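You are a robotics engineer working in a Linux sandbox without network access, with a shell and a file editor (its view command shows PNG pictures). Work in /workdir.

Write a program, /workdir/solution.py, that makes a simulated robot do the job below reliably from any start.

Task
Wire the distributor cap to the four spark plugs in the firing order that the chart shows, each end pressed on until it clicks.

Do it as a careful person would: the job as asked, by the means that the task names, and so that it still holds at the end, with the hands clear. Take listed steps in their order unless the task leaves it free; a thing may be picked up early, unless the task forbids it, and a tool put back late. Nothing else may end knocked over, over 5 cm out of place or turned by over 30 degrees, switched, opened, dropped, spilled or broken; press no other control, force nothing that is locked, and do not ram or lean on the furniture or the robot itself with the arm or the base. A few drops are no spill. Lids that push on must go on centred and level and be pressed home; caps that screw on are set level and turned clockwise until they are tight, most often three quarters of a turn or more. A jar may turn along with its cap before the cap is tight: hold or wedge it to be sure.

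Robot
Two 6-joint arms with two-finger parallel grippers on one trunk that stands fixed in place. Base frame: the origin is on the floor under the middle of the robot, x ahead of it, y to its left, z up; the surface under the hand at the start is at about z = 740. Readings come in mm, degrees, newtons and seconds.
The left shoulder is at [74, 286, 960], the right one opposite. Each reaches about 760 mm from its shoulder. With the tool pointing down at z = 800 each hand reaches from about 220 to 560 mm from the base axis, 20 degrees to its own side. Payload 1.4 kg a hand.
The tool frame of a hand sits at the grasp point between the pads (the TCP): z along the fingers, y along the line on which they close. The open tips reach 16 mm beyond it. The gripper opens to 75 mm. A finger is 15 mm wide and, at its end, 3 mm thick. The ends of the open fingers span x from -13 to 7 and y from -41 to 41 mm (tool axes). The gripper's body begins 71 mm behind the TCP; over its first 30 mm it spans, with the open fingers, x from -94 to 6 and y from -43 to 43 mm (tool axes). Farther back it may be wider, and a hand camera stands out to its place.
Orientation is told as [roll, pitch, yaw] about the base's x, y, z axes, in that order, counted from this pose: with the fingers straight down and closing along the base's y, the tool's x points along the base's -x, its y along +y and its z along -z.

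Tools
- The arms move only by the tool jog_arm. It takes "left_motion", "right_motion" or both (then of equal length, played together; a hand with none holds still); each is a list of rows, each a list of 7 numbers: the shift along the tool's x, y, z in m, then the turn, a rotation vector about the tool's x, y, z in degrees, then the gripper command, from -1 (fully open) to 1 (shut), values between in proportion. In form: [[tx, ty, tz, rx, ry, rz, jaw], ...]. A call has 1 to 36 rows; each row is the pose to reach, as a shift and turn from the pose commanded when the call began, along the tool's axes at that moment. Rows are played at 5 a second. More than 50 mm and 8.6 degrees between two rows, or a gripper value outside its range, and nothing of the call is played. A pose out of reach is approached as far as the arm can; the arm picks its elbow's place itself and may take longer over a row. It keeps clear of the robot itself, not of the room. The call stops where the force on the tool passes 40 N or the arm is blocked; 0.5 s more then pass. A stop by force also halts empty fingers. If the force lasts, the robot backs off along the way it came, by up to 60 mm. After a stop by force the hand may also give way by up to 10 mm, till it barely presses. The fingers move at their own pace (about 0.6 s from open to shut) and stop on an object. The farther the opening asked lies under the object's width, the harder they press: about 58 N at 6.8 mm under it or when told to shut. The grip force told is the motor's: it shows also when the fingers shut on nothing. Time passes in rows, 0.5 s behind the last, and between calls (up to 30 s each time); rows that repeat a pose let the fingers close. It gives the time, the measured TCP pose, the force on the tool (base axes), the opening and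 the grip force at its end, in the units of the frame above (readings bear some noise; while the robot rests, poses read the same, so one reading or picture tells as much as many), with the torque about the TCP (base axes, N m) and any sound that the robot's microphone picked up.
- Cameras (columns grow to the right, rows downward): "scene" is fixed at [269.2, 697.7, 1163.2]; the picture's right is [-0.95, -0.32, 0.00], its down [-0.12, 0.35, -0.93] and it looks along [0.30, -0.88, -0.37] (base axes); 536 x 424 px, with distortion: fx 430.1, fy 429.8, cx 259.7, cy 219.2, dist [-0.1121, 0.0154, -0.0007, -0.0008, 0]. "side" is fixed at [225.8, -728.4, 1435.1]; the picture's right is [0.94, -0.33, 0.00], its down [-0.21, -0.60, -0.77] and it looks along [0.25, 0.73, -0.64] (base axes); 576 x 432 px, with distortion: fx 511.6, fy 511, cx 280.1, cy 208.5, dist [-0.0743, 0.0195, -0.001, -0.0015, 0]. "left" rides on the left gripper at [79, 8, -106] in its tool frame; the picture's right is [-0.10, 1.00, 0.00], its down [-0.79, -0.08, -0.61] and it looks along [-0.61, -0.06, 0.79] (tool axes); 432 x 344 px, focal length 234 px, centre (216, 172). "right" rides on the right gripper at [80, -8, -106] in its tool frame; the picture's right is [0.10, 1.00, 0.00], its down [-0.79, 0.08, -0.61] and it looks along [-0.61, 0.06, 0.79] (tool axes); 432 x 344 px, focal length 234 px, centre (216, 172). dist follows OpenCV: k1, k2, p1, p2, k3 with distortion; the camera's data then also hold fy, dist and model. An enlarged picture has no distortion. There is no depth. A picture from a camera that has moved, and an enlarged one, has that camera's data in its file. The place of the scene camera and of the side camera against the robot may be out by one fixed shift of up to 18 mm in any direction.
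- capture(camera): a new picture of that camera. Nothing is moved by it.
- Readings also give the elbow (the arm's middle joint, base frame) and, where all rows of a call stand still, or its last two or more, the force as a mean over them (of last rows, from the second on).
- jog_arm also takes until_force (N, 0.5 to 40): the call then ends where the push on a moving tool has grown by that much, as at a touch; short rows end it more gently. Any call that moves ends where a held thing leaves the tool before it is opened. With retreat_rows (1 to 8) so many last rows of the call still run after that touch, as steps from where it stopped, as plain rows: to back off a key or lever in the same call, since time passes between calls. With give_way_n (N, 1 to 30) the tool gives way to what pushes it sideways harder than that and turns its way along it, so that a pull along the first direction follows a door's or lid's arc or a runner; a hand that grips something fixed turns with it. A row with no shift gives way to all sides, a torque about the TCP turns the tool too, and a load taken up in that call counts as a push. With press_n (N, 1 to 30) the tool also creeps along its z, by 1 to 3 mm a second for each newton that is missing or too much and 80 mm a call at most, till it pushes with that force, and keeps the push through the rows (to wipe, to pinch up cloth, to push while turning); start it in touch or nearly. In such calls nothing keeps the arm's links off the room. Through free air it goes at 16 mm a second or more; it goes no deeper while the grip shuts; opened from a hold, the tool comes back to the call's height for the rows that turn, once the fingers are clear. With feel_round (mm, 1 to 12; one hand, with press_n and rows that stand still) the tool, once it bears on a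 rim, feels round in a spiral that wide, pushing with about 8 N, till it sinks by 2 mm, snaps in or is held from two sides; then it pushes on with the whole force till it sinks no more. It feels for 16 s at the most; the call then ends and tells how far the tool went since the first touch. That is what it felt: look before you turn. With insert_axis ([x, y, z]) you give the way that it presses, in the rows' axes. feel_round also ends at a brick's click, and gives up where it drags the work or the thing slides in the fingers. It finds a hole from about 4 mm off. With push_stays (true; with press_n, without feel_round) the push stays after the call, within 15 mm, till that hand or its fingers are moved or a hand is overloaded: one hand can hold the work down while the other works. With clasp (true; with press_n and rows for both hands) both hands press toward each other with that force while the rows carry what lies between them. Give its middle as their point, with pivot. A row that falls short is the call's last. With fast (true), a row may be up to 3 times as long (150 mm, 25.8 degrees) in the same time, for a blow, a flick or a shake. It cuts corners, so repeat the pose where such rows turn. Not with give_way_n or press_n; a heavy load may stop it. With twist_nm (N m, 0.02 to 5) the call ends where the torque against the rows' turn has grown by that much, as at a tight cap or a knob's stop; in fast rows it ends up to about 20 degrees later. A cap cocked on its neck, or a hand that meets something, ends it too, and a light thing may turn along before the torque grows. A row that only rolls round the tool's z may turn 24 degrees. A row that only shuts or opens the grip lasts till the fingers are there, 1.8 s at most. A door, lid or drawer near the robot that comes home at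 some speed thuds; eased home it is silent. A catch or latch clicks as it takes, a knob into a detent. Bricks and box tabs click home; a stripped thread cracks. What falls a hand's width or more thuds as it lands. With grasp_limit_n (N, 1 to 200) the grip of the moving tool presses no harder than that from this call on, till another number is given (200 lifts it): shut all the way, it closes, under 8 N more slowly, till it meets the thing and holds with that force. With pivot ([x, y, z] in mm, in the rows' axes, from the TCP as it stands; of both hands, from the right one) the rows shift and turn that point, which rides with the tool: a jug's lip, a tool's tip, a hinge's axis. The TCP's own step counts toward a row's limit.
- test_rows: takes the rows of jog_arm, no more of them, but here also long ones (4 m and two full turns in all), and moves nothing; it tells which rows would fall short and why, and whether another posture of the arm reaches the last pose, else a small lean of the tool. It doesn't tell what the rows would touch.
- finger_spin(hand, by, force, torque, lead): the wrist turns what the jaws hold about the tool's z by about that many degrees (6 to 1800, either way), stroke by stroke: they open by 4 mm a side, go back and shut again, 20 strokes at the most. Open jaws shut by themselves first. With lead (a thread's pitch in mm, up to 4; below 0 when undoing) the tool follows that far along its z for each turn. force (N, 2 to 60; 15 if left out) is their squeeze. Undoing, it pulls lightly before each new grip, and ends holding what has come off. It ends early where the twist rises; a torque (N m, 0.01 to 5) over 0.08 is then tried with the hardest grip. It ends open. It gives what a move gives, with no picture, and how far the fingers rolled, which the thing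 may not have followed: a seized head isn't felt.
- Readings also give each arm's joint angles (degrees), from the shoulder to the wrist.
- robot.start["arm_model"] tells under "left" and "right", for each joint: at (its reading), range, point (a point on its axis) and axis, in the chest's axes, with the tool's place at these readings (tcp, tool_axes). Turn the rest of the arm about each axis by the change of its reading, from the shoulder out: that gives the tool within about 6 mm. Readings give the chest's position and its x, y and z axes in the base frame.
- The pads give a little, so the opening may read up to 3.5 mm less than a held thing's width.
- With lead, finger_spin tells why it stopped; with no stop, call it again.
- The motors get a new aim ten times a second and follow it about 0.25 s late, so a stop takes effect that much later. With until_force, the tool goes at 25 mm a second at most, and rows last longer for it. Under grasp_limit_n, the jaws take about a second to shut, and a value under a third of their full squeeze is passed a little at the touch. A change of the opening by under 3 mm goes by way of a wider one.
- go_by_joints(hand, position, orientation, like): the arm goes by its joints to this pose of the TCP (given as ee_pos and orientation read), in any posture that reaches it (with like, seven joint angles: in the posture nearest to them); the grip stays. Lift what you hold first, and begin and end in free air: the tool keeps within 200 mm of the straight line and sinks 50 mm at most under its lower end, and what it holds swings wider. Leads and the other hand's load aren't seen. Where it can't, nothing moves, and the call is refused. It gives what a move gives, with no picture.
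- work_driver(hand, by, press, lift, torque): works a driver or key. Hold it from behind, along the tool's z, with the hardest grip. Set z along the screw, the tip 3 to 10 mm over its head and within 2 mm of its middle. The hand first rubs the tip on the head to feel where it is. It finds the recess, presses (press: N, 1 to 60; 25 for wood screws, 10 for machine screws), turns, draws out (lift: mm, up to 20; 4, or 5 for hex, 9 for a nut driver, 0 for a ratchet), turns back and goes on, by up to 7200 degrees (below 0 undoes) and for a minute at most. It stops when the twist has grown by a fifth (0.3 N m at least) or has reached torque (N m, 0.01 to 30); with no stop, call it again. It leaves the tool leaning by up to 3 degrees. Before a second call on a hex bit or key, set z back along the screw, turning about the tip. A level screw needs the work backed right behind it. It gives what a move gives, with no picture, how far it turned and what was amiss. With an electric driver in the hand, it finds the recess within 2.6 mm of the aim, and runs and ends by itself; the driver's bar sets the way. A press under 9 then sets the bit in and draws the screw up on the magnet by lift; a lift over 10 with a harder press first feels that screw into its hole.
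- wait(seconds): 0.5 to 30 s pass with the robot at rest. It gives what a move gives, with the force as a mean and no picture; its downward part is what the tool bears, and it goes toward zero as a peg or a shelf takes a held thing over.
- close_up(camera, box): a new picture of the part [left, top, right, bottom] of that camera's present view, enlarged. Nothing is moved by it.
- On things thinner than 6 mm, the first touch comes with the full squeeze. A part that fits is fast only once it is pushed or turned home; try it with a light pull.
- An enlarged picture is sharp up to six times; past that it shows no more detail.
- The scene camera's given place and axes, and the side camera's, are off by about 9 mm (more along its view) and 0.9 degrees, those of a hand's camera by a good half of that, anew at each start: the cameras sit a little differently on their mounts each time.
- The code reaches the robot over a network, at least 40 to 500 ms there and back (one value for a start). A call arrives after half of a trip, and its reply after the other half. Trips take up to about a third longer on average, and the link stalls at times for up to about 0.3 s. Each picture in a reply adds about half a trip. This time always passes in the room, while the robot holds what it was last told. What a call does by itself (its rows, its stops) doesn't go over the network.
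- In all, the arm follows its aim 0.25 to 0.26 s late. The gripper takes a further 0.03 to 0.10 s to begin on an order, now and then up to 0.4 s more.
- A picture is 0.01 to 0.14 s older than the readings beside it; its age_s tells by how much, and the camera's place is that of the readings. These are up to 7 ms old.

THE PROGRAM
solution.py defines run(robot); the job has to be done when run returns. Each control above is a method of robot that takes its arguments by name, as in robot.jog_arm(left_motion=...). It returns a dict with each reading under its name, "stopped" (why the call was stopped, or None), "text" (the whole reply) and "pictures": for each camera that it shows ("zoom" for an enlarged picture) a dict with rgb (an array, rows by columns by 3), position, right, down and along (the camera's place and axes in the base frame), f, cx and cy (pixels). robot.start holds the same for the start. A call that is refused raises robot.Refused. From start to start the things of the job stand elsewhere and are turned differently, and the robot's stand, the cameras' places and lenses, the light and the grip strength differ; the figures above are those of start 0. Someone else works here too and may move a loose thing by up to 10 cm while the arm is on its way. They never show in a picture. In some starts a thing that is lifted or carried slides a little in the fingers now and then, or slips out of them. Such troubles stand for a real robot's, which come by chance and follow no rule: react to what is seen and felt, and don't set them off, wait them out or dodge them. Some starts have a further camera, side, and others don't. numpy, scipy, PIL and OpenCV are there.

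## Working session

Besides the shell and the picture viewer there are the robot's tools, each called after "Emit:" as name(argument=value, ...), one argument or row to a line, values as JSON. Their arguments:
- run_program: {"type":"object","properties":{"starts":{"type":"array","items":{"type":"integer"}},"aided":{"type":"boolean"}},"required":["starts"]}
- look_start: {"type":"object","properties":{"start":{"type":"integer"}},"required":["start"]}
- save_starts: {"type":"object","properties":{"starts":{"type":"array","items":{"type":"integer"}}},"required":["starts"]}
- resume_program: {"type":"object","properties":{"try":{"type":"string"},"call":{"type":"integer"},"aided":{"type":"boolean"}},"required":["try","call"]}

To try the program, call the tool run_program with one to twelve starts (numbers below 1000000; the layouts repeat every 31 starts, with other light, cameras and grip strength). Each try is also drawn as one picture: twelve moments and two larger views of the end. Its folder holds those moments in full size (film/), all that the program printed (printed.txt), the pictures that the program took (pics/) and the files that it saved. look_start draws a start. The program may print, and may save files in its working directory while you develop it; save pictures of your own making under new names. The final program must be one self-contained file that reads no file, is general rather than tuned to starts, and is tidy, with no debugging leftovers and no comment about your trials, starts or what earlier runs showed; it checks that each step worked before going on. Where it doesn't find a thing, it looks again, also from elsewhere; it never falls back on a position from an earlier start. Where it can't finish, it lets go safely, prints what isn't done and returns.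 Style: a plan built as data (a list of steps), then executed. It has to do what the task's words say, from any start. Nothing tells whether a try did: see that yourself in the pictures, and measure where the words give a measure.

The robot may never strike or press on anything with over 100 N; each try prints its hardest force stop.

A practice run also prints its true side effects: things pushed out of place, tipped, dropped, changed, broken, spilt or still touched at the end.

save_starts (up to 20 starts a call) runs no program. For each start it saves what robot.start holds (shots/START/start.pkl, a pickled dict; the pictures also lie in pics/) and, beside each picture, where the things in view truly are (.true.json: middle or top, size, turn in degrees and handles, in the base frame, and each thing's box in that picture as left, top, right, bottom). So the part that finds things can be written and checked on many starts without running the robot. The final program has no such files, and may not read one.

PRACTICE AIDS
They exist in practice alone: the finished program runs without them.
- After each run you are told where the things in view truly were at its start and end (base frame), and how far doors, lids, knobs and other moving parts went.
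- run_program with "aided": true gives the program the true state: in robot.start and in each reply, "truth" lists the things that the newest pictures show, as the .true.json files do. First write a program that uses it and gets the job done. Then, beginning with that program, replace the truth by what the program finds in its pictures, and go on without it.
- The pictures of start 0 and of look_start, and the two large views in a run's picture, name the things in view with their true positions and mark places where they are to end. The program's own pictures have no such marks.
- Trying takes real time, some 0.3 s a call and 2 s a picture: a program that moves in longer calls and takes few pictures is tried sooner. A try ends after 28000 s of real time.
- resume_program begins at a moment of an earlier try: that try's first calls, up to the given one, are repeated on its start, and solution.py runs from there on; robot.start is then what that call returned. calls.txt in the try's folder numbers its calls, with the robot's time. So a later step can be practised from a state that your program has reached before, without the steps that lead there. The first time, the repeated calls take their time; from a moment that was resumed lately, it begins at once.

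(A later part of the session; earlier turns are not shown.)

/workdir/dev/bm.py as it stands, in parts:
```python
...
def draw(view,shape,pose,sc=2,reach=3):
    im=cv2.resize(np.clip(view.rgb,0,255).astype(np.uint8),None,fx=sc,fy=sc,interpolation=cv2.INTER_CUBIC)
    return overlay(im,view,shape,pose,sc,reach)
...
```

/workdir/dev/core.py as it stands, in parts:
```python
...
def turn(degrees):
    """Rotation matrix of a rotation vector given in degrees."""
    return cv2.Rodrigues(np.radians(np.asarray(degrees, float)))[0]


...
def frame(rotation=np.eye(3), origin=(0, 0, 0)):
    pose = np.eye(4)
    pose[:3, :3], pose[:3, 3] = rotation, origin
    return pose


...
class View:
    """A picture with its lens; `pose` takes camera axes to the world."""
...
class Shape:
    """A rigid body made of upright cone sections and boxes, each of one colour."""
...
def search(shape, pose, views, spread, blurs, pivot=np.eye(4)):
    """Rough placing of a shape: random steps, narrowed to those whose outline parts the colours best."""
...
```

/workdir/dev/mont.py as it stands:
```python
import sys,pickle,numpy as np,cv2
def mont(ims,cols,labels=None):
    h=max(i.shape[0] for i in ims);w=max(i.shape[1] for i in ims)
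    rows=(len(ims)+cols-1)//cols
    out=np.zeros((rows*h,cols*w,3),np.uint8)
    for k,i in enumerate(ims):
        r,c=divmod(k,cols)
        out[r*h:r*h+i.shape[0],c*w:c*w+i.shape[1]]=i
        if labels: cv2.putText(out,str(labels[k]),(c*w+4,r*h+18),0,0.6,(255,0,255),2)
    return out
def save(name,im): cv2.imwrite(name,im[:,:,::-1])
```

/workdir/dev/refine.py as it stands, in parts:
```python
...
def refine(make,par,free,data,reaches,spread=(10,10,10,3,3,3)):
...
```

View /workdir/view/a.png

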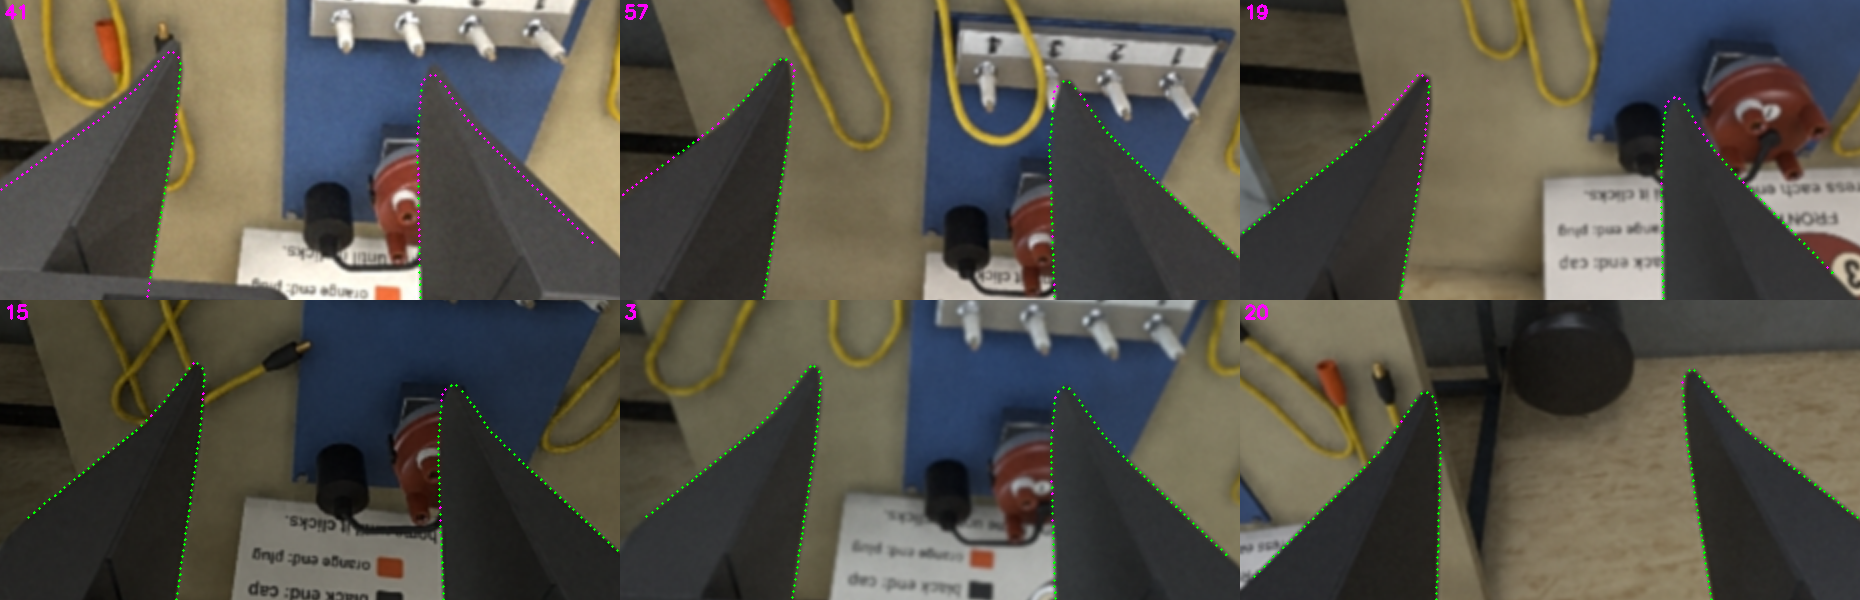

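```bash
cd /workdir; cat > dev/t7.py <<'E'
import sys,json,time,glob;sys.path.insert(0,'/workdir/dev')
from refine import *
from mont import *
np.set_printoptions(suppress=True,precision=1,linewidth=200)
def P(run,n):
    f=f'/workdir/runs/{run}_start0/pics/{n}';p=json.load(open(f+'.json'));p['rgb']=cv2.imread(f+'.png')[:,:,::-1];return p
def orange(m):return Shape([('orange',(0,0),[(0,m['r0']),(m['z1'],m['r1']),(m['L'],m['r2'])]),('plain',(0,0),[(m['L'],3.5),(60,3.5)])])
def black(m):return Shape([('brass',(0,0),[(0,m['rp0']),(m['zp'],m['rp']),(m['z0'],m['rp'])]),('black',(0,0),[(m['z0'],m['r0']),(m['z1'],m['r1']),(m['L'],m['r2'])]),('plain',(0,0),[(m['L'],3.5),(60,3.5)])])
ims=[]
for make,par,free,L in [(orange,dict(r0=9,r1=8.8,z1=33,L=46,r2=5),'r0 r1 z1 r2'.split(),[('006','028_zoom',[330,-249,749],-23),('006','026_right',[330,-249,749],-23),('003','005_zoom',[325,170,749],22),('003','004_zoom',[330,-249,749],-23),('005','004_left',[295,51,749],7),('005','007_left',[325,170,749],22)]),
                      (black,dict(r0=8.5,r1=8.2,z0=12,z1=35,L=47,r2=5,rp=3.5,rp0=2,zp=2),'r0 r1 z0 z1 r2 rp rp0'.split(),[('006','027_zoom',[348,-205,748.5],-23),('006','029_zoom',[348,-205,748.5],-23),('003','005_zoom',[307,215,748.5],22),('003','004_zoom',[348,-205,748.5],-23),('005','007_left',[289,99,748.5],7),('005','007_left',[307,215,748.5],22)])]:
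    data=[];S=make(par)
    for run,n,c,yaw in L:
        v=View(P(run,n));G=frame(turn([0,0,yaw])@turn([0,90,0]),c)@frame(origin=[0,0,-23]);pv=frame(origin=[0,0,23])
        G2=search(S,G,[v],[6,8,8,3,3,.01],[40,30,25,20,15,10,8,6,4,3,2] if 'zoom' in n else [15,12,10,8,6,4,3,2],pv);G,s,_=fit(S,G,[v],[10,10,10,3,3,.01],[8,6,4,3],pv,G2)
        data.append(dict(V=[v],G=G))
    refine(make,par,free,data,[5,4,3,3,2,2],(10,10,10,1,1,.01));print([round(float(d['s']),2) for d in data])
    for d in data[:4]:ims.append(draw(d['V'][0],make(par),d['G'],1)[:344,:432])
save('/workdir/view/a.png',mont(ims,4))
E
export OMP_NUM_THREADS=1; time python3 dev/t7.py
```

```text
5 0.855
4 0.875
3 0.883
3 0.885
2 0.888
2 0.887
r0=8.79(0.04) r1=8.75(0.04) z1=31.35(0.24) r2=4.75(0.09)
[0.75, 0.76, 1.0, 0.96, 0.93, 0.92]
5 0.695
4 0.808
3 0.829
3 0.834
2 0.838
2 0.852
r0=8.52(0.05) r1=8.51(0.05) z0=12.75(0.14) z1=34.30(0.20) r2=4.85(0.08) rp=3.74(0.04) rp0=2.40(0.39)
[0.9, 0.88, 0.72, 0.84, 0.84, 0.94]
real	0m1.779s
user	0m1.735s
sys	0m0.040s
```

View /workdir/view/a.png

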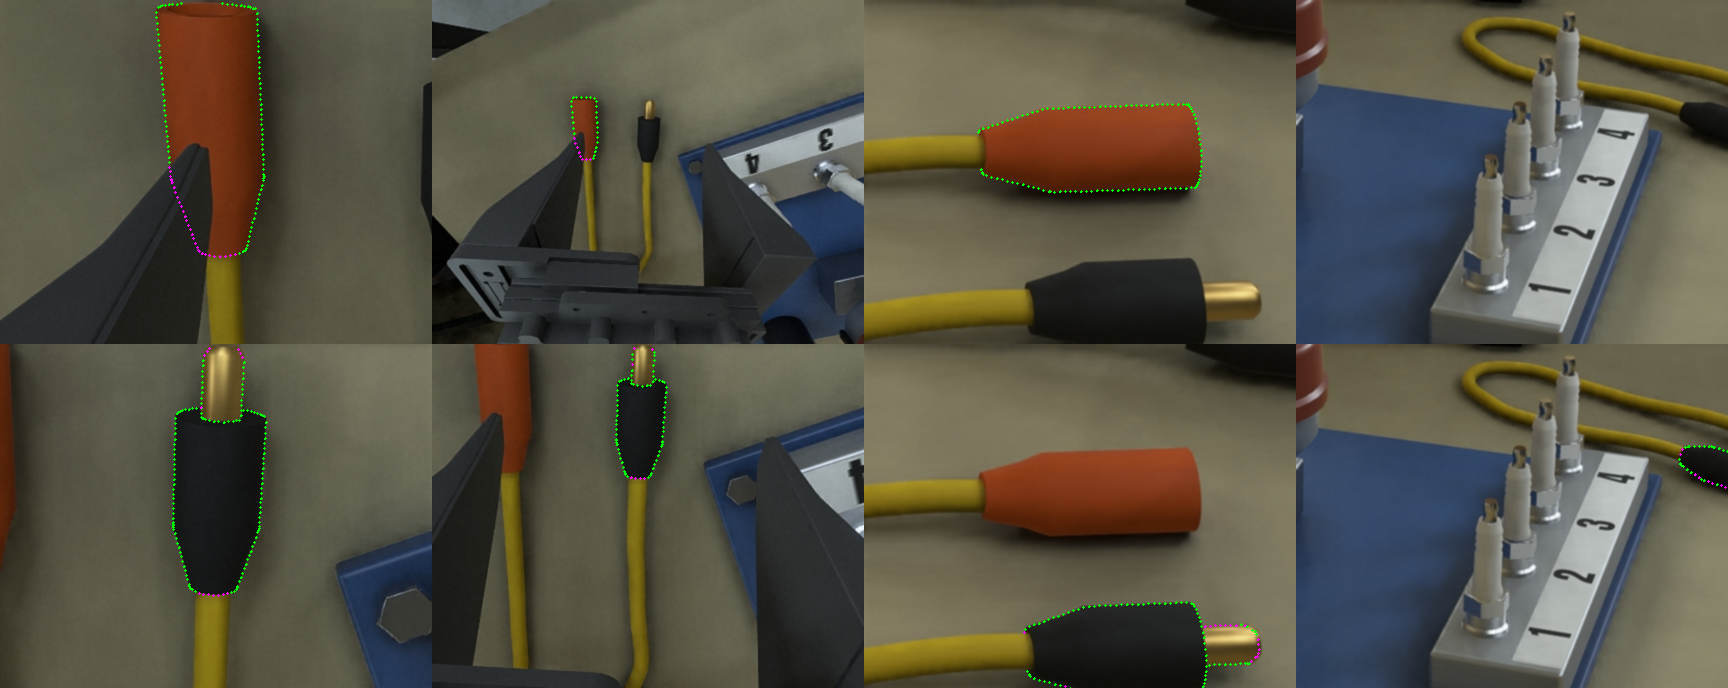

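```bash
cd /workdir; ls; ls dev runs; cat dev/lib.py; cat dev/core.py
```

```text
dev
pics
runs
shots
solution.py
start0
view
dev:
__pycache__
ba0.py
bm.py
boards.pkl
cal.pkl
core.py
lib.py
mont.py
par.json
refine.py
show.py
t1.py
t2.py
t3.py
t4.py
t5.py
t6.py
t7.py

runs:
003_start0
004_start0
005_start0
006_start0
007_start20
007_start21
007_start4
007_start9
import numpy as np, pickle, cv2
from scipy.spatial.transform import Rotation as Rot
R0=np.diag([-1.,1,-1])
def unit(v): v=np.asarray(v,float); return v/np.linalg.norm(v)
def rv(v): return cv2.Rodrigues(np.asarray(v,float))[0]
def logR(R): return Rot.from_matrix(R).as_rotvec()
def T(R=np.eye(3),p=(0,0,0)):
    M=np.eye(4);M[:3,:3]=R;M[:3,3]=p;return M
def inv(M): return T(M[:3,:3].T,-M[:3,:3].T@M[:3,3])
def rpy(o): return Rot.from_euler('xyz',o,degrees=True).as_matrix()@R0
def pose(p,pitch=0,yaw=0,roll=0): return T(rpy([roll,pitch,yaw]),p)
def read(r,h): return T(rpy(r[h+'_orientation']),r[h+'_ee_pos'])
def campose(p): 
    R=np.array([p['right'],p['down'],p['along']]).T
    u,_,v=np.linalg.svd(R)
    return T(u@v,p['position'])
IDX=[0,1,3,4,5,6]
class Kin:
    def __init__(s,m,chest=(0,0,960)):
        s.q0=np.array(m['at'])[IDX];s.rng=np.array(m['range'])[IDX]
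        s.pt=np.array(m['point'])[IDX]+chest;s.ax=np.array([unit(a) for a in np.array(m['axis'])[IDX]])
        u,_,v=np.linalg.svd(np.array(m['tool_axes']).T)
        s.M=T(u@v,np.array(m['tcp'])+chest)
    def fk(s,q,full=False):
        M=np.eye(4);P=[];A=[]
        for p,a,d in zip(s.pt,s.ax,np.radians(np.asarray(q)-s.q0)):
            P.append(M[:3,:3]@p+M[:3,3]);A.append(M[:3,:3]@a)
            R=rv(a*d);M=M@T(R,p-R@p)
        M=M@s.M
        return (M,np.array(P),np.array(A)) if full else M
    def ik(s,G,q=None,n=60):
        q=np.array(s.q0 if q is None else q,float)
        for i in range(n):
            M,P,A=s.fk(q,True)
            e=np.r_[G[:3,3]-M[:3,3],200*logR(G[:3,:3]@M[:3,:3].T)]
            if np.linalg.norm(e)<0.05:break
            J=np.c_[np.cross(A,M[:3,3]-P),200*A].T
            dq=np.degrees(np.linalg.solve(J.T@J+100*np.eye(6),J.T@e))
            dq*=min(1,20/np.abs(dq).max())
            q=np.clip(q+dq,s.rng[:,0]+1,s.rng[:,1]-1)
        return q,np.linalg.norm(e)
class Bot:
    def __init__(s,robot):
        s.r=robot;s.last=robot.start;s.log=[];s.jaw={'left':-1,'right':-1};s.n=0
        s.kin={h:Kin(robot.start['arm_model'][h]) for h in s.jaw} if 'arm_model' in robot.start else None
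        s.log.append(('start',{},robot.start))
    def call(s,name,tag='',**kw):
        r=getattr(s.r,name)(**kw);s.n+=1
        if 'time' in r: s.last=r
        s.log.append((name,dict(kw,tag=tag),r if 'time' in r else dict(s.last,**r)))
        return r
    def cur(s,h): return read(s.last,h)
    def rows(s,h,G,jaw=None,step=35,ang=7,n=None):
        C=s.cur(h);D=inv(C)@G;w=np.degrees(logR(D[:3,:3]))
        if jaw is not None:s.jaw[h]=jaw
        n=n or int(max(1,np.ceil(np.linalg.norm(D[:3,3])/step),np.ceil(np.linalg.norm(w)/ang)))
        return [[*(D[:3,3]*k/n/1000),*(w*k/n),s.jaw[h]] for k in range(1,n+1)]
    def go(s,h,G,jaw=None,step=35,ang=7,hold=0,**kw):
        R=s.rows(h,G,jaw,step,ang);R+=[R[-1]]*hold
        r=s.call('jog_arm',**{h+'_motion':[[float(x) for x in a] for a in R]},**kw)
        D=inv(G)@s.cur(h)
        print(s.n,h,'err',(s.cur(h)[:3,3]-G[:3,3]).round(1),np.degrees(logR(D[:3,:3])).round(1),'F',r[h+'_force'],'w',r[h+'_width'],'q',r[h+'_joint angles'],r['stopped'],[ (k,v) for k,v in r.items() if 'short' in k or 'sound' in k])
        return r
    def grip(s,h,jaw,n=1,**kw):
        s.jaw[h]=jaw
        r=s.call('jog_arm',**{h+'_motion':[[0,0,0,0,0,0,jaw]]*n},**kw)
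        print(s.n,h,'grip w',r[h+'_width'],r[h+'_gripper_force'],r['stopped'])
        return r
    def cap(s,c,tag=''): return s.call('capture',tag,camera=c)['pictures'][c]
    def zoom(s,c,box,tag=''): return s.call('close_up',tag,camera=c,box=[int(round(b)) for b in box])['pictures']['zoom']
    def save(s): pickle.dump(s.log,open('log.pkl','wb'))
def proj(p,X,C=None):
    C=campose(p) if C is None else C
    Y=(np.asarray(X,float)-C[:3,3])@C[:3,:3]
    x=Y[...,0]/Y[...,2];y=Y[...,1]/Y[...,2]
    if 'dist' in p:
        k1,k2,p1,p2,k3=p['dist'];r2=x*x+y*y;k=1+k1*r2+k2*r2*r2+k3*r2**3
        x,y=x*k+2*p1*x*y+p2*(r2+2*x*x),y*k+p1*(r2+2*y*y)+2*p2*x*y
    return np.stack([p['f']*x+p['cx'],p.get('fy',p['f'])*y+p['cy']],-1)
def ray(p,uv,C=None):
    C=campose(p) if C is None else C
    uv=np.asarray(uv,float)
    x=(uv[...,0]-p['cx'])/p['f'];y=(uv[...,1]-p['cy'])/p.get('fy',p['f'])
    if 'dist' in p:
        xy=cv2.undistortPoints(np.stack([x,y],-1).reshape(-1,1,2),np.eye(3),np.array(p['dist'],float)).reshape(x.shape+(2,));x,y=xy[...,0],xy[...,1]
    return np.stack([x,y,np.ones_like(x)],-1)@C[:3,:3].T
def onz(p,uv,z,C=None):
    C=campose(p) if C is None else C
    d=ray(p,uv,C);return C[:3,3]+d*((z-C[2,3])/d[...,2])[...,None]
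import cv2
import numpy as np
from scipy.spatial.transform import Rotation

X_AXIS, Y_AXIS, UP = np.eye(3)


def unit(v):
    v = np.asarray(v, float)
    return v / np.maximum(np.linalg.norm(v, axis=-1, keepdims=True), 1e-9)


def turn(degrees):
    """Rotation matrix of a rotation vector given in degrees."""
    return cv2.Rodrigues(np.radians(np.asarray(degrees, float)))[0]


def turn_of(rotation):
    return np.degrees(Rotation.from_matrix(rotation).as_rotvec())


def frame(rotation=np.eye(3), origin=(0, 0, 0)):
    pose = np.eye(4)
    pose[:3, :3], pose[:3, 3] = rotation, origin
    return pose


def inverse(pose):
    return frame(pose[:3, :3].T, -pose[:3, :3].T @ pose[:3, 3])


def place(pose, points):
    return np.asarray(points, float) @ pose[:3, :3].T + pose[:3, 3]


def nudge(step):
    """Pose of a step: three shifts in mm, then a rotation vector in degrees."""
    return frame(turn(step[3:]), step[:3])


def step_of(pose):
    return np.r_[pose[:3, 3], turn_of(pose[:3, :3])]


def squared_up(columns):
    u, _, v = np.linalg.svd(np.array(columns, float).T)
    return u @ v


def ramp(x, low, high):
    return np.clip((x - low) / (high - low), 0, 1)


def likeness(rgb, colour):
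    """How well each pixel matches a named colour, from 0 to 1."""
    r, g, b = (rgb[..., k] + 3 for k in range(3))
    top, low = np.maximum(np.maximum(r, g), b), np.minimum(np.minimum(r, g), b)
    purity, hue = (top - low) / top, (g - b) / np.maximum(r - b, 1)
    if colour == "red":
        return ramp(r / g, 1.35, 1.7) * ramp(hue, 0.3, 0.2) * ramp(r, 14, 24)
    if colour == "orange":
        return ramp(r / g, 1.4, 1.7) * ramp(hue, 0.12, 0.2) * ramp(purity, 0.55, 0.68) * ramp(r, 25, 40)
    if colour == "yellow":
        return ramp(r / g, 1.55, 1.4) * ramp(g / b, 2.0, 2.7) * ramp(r, 25, 40)
    if colour == "blue":
        return ramp(b / r, 1.3, 1.8) * ramp(b, 18, 30)
    if colour == "white":
        return ramp(purity, 0.28, 0.16) * ramp(top, 60, 90)
    if colour == "black":
        return ramp(top, 85, 60) * ramp(top - low, 26, 14)
    if colour == "brass":
        return ramp(r / b, 1.3, 1.7)
    return np.ones_like(r)


class View:
    """A picture with its lens; `pose` takes camera axes to the world."""

    def __init__(self, picture, pose=None, balance=1.0):
        self.rgb = cv2.GaussianBlur(picture["rgb"].astype(np.float32) * np.float32(balance), (0, 0), 0.7)
        self.size = np.array(self.rgb.shape[1::-1])
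        self.focal = np.array([picture["f"], picture.get("fy", picture["f"])])
        self.centre = np.array([picture["cx"], picture["cy"]]) - 0.5
        self.dist = np.array(picture.get("dist", np.zeros(5)), float)
        told = frame(squared_up([picture[k] for k in ("right", "down", "along")]), picture["position"])
        self.pose = told if pose is None else pose

    def project(self, points):
        local = place(inverse(self.pose), points)
        flat = local[..., :2] / np.maximum(local[..., 2:], 1e-3)
        r2 = np.minimum((flat ** 2).sum(-1, keepdims=True), 2)
        return flat * (1 + self.dist[0] * r2 + self.dist[1] * r2 ** 2) * self.focal + self.centre

    def rays(self, pixels):
        flat = seen = (np.asarray(pixels, float) - self.centre) / self.focal
        for _ in range(4 if self.dist.any() else 0):
            r2 = (flat ** 2).sum(-1, keepdims=True)
            flat = seen / (1 + self.dist[0] * r2 + self.dist[1] * r2 ** 2)
        return np.concatenate([flat, np.ones_like(flat[..., :1])], -1) @ self.pose[:3, :3].T

    def on_level(self, pixels, z):
        rays, eye = self.rays(pixels), self.pose[:3, 3]
        return eye + rays * (z - eye[2]) / np.minimum(rays[..., 2:], -1e-3)

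    def shows(self, pixels, margin=0):
        return ((pixels >= margin) & (pixels <= self.size - 1 - margin)).all(-1)

    def colours(self, pixels):
        grid = np.clip(pixels, -9, 9999).astype(np.float32).reshape(-1, pixels.shape[-2], 2)
        found = cv2.remap(self.rgb, grid, None, cv2.INTER_LINEAR, borderMode=cv2.BORDER_REPLICATE)
        return found.reshape(pixels.shape[:-1] + (3,))

    def edge_profile(self, pixels, normals, colours, reach):
        """Along each normal, pixel by pixel, how much it looks like the border of that colour."""
        steps = np.arange(-reach - 4, reach + 5)
        line = pixels[:, None] + steps[:, None] * normals[:, None]
        rgb = self.colours(line)
        tone = rgb ** 0.75
        slope = np.linalg.norm(tone[:, 2:] - tone[:, :-2], axis=-1)
        match = np.zeros(rgb.shape[:2])
        for colour in set(colours):
            match[colours == colour] = likeness(rgb[colours == colour], colour)
        inner = np.maximum(match[:, 2:-6], match[:, 1:-7])
        outer = np.minimum(match[:, 6:-2], match[:, 7:-1])
        cable = likeness(rgb, "yellow")
        cable[colours == "brass"] = 0
        clear = 1 - np.maximum(cable[:, 2:-6], cable[:, 6:-2])
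        before, here, after = slope[:, 2:-4], slope[:, 3:-3], slope[:, 4:-2]
        peak = (here >= before) & (here > after) & self.shows(line[:, 4:-4], 2)
        score = peak * ramp(here, 0.7, 2.5) * (here / (here + 3)) * inner * (1 - 0.6 * outer) * clear
        exact = steps[4:-4] + 0.5 * (after - before) / np.maximum(2 * here - before - after, 1e-3)
        return score, exact


class Shape:
    """A rigid body made of upright cone sections and boxes, each of one colour."""

    def __init__(self, turned, boxes=()):
        cones = [(colour, (x, y, z0, z1, r0, r1)) for colour, (x, y), profile in turned
                 for (z0, r0), (z1, r1) in zip(profile, profile[1:]) if z1 > z0]
        self.cones = np.array([c for _, c in cones], float).reshape(-1, 6)
        self.boxes = np.array([b for _, *b in boxes], float).reshape(-1, 2, 3)
        self.colours = np.array([c for c, _ in cones] + [b[0] for b in boxes] + ["none"])

    def hit(self, eye, rays):
        """Index of the piece that each ray meets first, or -1."""
        x, y, z0, z1, r0, r1 = self.cones.T
        dx, dy, dz = (rays[:, k:k + 1] + 1e-9 for k in range(3))
        ox, oy, taper = eye[0] - x, eye[1] - y, (r1 - r0) / (z1 - z0)
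        radius = r0 + taper * (eye[2] - z0)
        a = dx ** 2 + dy ** 2 - (taper * dz) ** 2
        b = ox * dx + oy * dy - radius * taper * dz
        root = b ** 2 - a * (ox ** 2 + oy ** 2 - radius ** 2)
        t = (-b - np.sqrt(np.maximum(root, 0))) / a
        z = eye[2] + t * dz
        depth = np.where((root > 0) & (t > 0) & (z > z0) & (z < z1), t, np.inf)
        for level, r in ((z0, r0), (z1, r1)):
            t = (level - eye[2]) / dz
            depth = np.minimum(depth, np.where((t > 0) & (np.hypot(ox + t * dx, oy + t * dy) < r), t, np.inf))
        t = (self.boxes - eye) / (rays[:, None, None] + 1e-9)
        enter, leave = t.min(2).max(-1), t.max(2).min(-1)
        depth = np.c_[depth, np.where((enter < leave) & (enter > 0), enter, np.inf)]
        return np.where(np.isfinite(depth.min(1)), depth.argmin(1), -1)

    def curves(self, eye, gap):
        """Points, tangents and pieces of all curves that may show as an outline from `eye`."""
        found = []

        def line(piece, a, b):
            count = int(np.linalg.norm(b - a) / (gap * np.linalg.norm((a + b) / 2 - eye)) + 0.5)
            along = (np.arange(count)[:, None] + 0.5) / max(count, 1)
            found.append((a + along * (b - a), np.tile(unit(b - a), (count, 1)), np.full(count, piece)))

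        for piece, (x, y, z0, z1, r0, r1) in enumerate(self.cones):
            for z, r in ((z0, r0), (z1, r1)):
                count = int(2 * np.pi * r / (gap * np.linalg.norm(eye - (x, y, z)))) + 1
                angle = np.arange(count) * 2 * np.pi / count
                cos, sin, zero = np.cos(angle), np.sin(angle), np.zeros(count)
                found.append((np.c_[x + r * cos, y + r * sin, z + zero], np.c_[-sin, cos, zero], np.full(count, piece)))
            graze = (r0 + (r1 - r0) * (eye[2] - z0) / (z1 - z0)) / np.hypot(eye[0] - x, eye[1] - y)
            for side in (-1, 1) if abs(graze) < 1 else ():
                angle = np.arctan2(eye[1] - y, eye[0] - x) + side * np.arccos(graze)
                out = np.array([np.cos(angle), np.sin(angle), 0])
                line(piece, (x, y, z0) + r0 * out, (x, y, z1) + r1 * out)
        for piece, box in enumerate(self.boxes, len(self.cones)):
            for corner in np.ndindex(2, 2, 2):
                for axis in np.flatnonzero(np.array(corner) == 0):
                    line(piece, box[corner, (0, 1, 2)], box[corner + (np.arange(3) == axis), (0, 1, 2)])
        return [np.concatenate(part) for part in zip(*found)]

    def outline(self, view, pose, spacing=5):
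        """Visible outline points in the shape's frame, their outward picture normals and pieces."""
        back = inverse(pose)
        eye = place(back, view.pose[:3, 3])
        points, tangents, pieces = self.curves(eye, spacing / view.focal[0])
        pixels = view.project(place(pose, points))
        along = view.project(place(pose, points + 0.2 * tangents)) - pixels
        scale = 0.2 * view.focal[0] / np.linalg.norm(points - eye, axis=1)
        keep = view.shows(pixels, 3) & (np.linalg.norm(along, axis=1) > 0.3 * scale)
        keep &= ~np.isin(self.colours[pieces], ["plain"])
        points, pieces, pixels = points[keep], pieces[keep], pixels[keep]
        normals = unit(along[keep]) @ np.array([[0, 1], [-1, 0]])
        one, other = (self.hit(eye, view.rays(pixels + s * normals) @ back[:3, :3].T) for s in (-0.3, 0.3))
        inward = (one == pieces) & (self.colours[other] != self.colours[pieces])
        outward = (other == pieces) & (self.colours[one] != self.colours[pieces])
        keep = inward | outward
        return points[keep], (normals * np.where(inward, 1, -1)[:, None])[keep], pieces[keep]


def match_edges(view, world, normals, colours, reach):
    """For outline points, the offset in pixels to the likeliest edge and how much it counts."""
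    score, exact = view.edge_profile(view.project(world), normals, colours, reach)
    best = (score * np.exp(-0.5 * (exact / (0.8 * reach)) ** 2)).argmax(1)
    rows = np.arange(len(best))
    return exact[rows, best], ramp(score[rows, best], 0.05, 0.4)


def fit(shape, pose, views, spread, reaches, pivot=np.eye(4), first=None):
    """Fits a shape's outline to views, holding it near `pose` within `spread` (a step at `pivot`)."""
    step = np.zeros(6) if first is None else step_of(inverse(pose @ pivot) @ first @ pivot)
    spread = np.asarray(spread, float)

    def moved(by):
        return pose @ pivot @ nudge(by) @ inverse(pivot)

    for reach in reaches:
        terms = []
        for view in views:
            points, normals, pieces = shape.outline(view, moved(step))
            if len(points):
                world = place(moved(step), points)
                offset, weight = match_edges(view, world, normals, shape.colours[pieces], reach)
                terms.append((view, points, normals, (view.project(world) * normals).sum(1) + offset, weight))
        if not terms:
            return pose, 0.0, np.diag(spread ** -2)
        found = np.concatenate([t[4] for t in terms])

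        def misses(by):
            at = moved(by)
            return np.concatenate([(v.project(place(at, p)) * n).sum(1) - goal for v, p, n, goal, _ in terms])

        for width in (0.5, 0.35, 0.25, 0.2):
            miss = misses(step)
            slopes = np.array([(misses(step + 0.01 * e) - miss) / 0.01 for e in np.eye(6)]).T
            noise = max(0.6, width * reach)
            weight = found / (1 + (miss / noise) ** 2) ** 2 / (2 * noise) ** 2
            certainty = slopes.T @ (slopes * weight[:, None]) + np.diag(spread ** -2)
            step = step - np.linalg.solve(certainty, slopes.T @ (weight * miss) + step / spread ** 2)
    support = (found * (np.abs(misses(step)) < 1.2)).mean()
    return moved(step), support, certainty


def search(shape, pose, views, spread, blurs, pivot=np.eye(4)):
    """Rough placing of a shape: random steps, narrowed to those whose outline parts the colours best."""
    chance = np.random.default_rng(0)
    spread = np.asarray(spread, float)
    mean, scatter = np.zeros(6), np.diag((1.3 * spread) ** 2)
    telling = [c for c in set(shape.colours) if c not in ("plain", "metal", "none")]
    maps = [{c: likeness(view.rgb, c) for c in telling} for view in views]

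    def moved(by):
        return pose @ pivot @ nudge(by) @ inverse(pivot)

    for blur in blurs:
        trials = chance.multivariate_normal(mean, scatter, 800)
        score, count = np.zeros(len(trials)), 1
        for view, likes in zip(views, maps):
            points, normals, pieces = shape.outline(view, moved(mean), 7)
            pixels = view.project(place(moved(mean), points))
            slopes = np.array([view.project(place(moved(mean + 0.1 * e), points)) - pixels for e in np.eye(6)]) / 0.1
            at = pixels + np.tensordot(trials - mean, slopes, 1)
            for colour in telling:
                own = shape.colours[pieces] == colour
                if own.any():
                    soft = cv2.GaussianBlur(likes[colour], (0, 0), 0.6 * blur)
                    inner, outer = (cv2.remap(soft, (at[:, own] + s * normals[own]).astype(np.float32), None,
                                              cv2.INTER_LINEAR, borderMode=cv2.BORDER_REPLICATE) for s in (-blur, blur))
                    score, count = score + (inner - outer).sum(1), count + own.sum()
        best = trials[np.argsort(0.002 * ((trials / spread) ** 2).sum(1) - score / count)[:40]]
        mean, scatter = best.mean(0), 1.5 * np.cov(best.T) + np.diag((0.02 * spread) ** 2)
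    return moved(mean)
```

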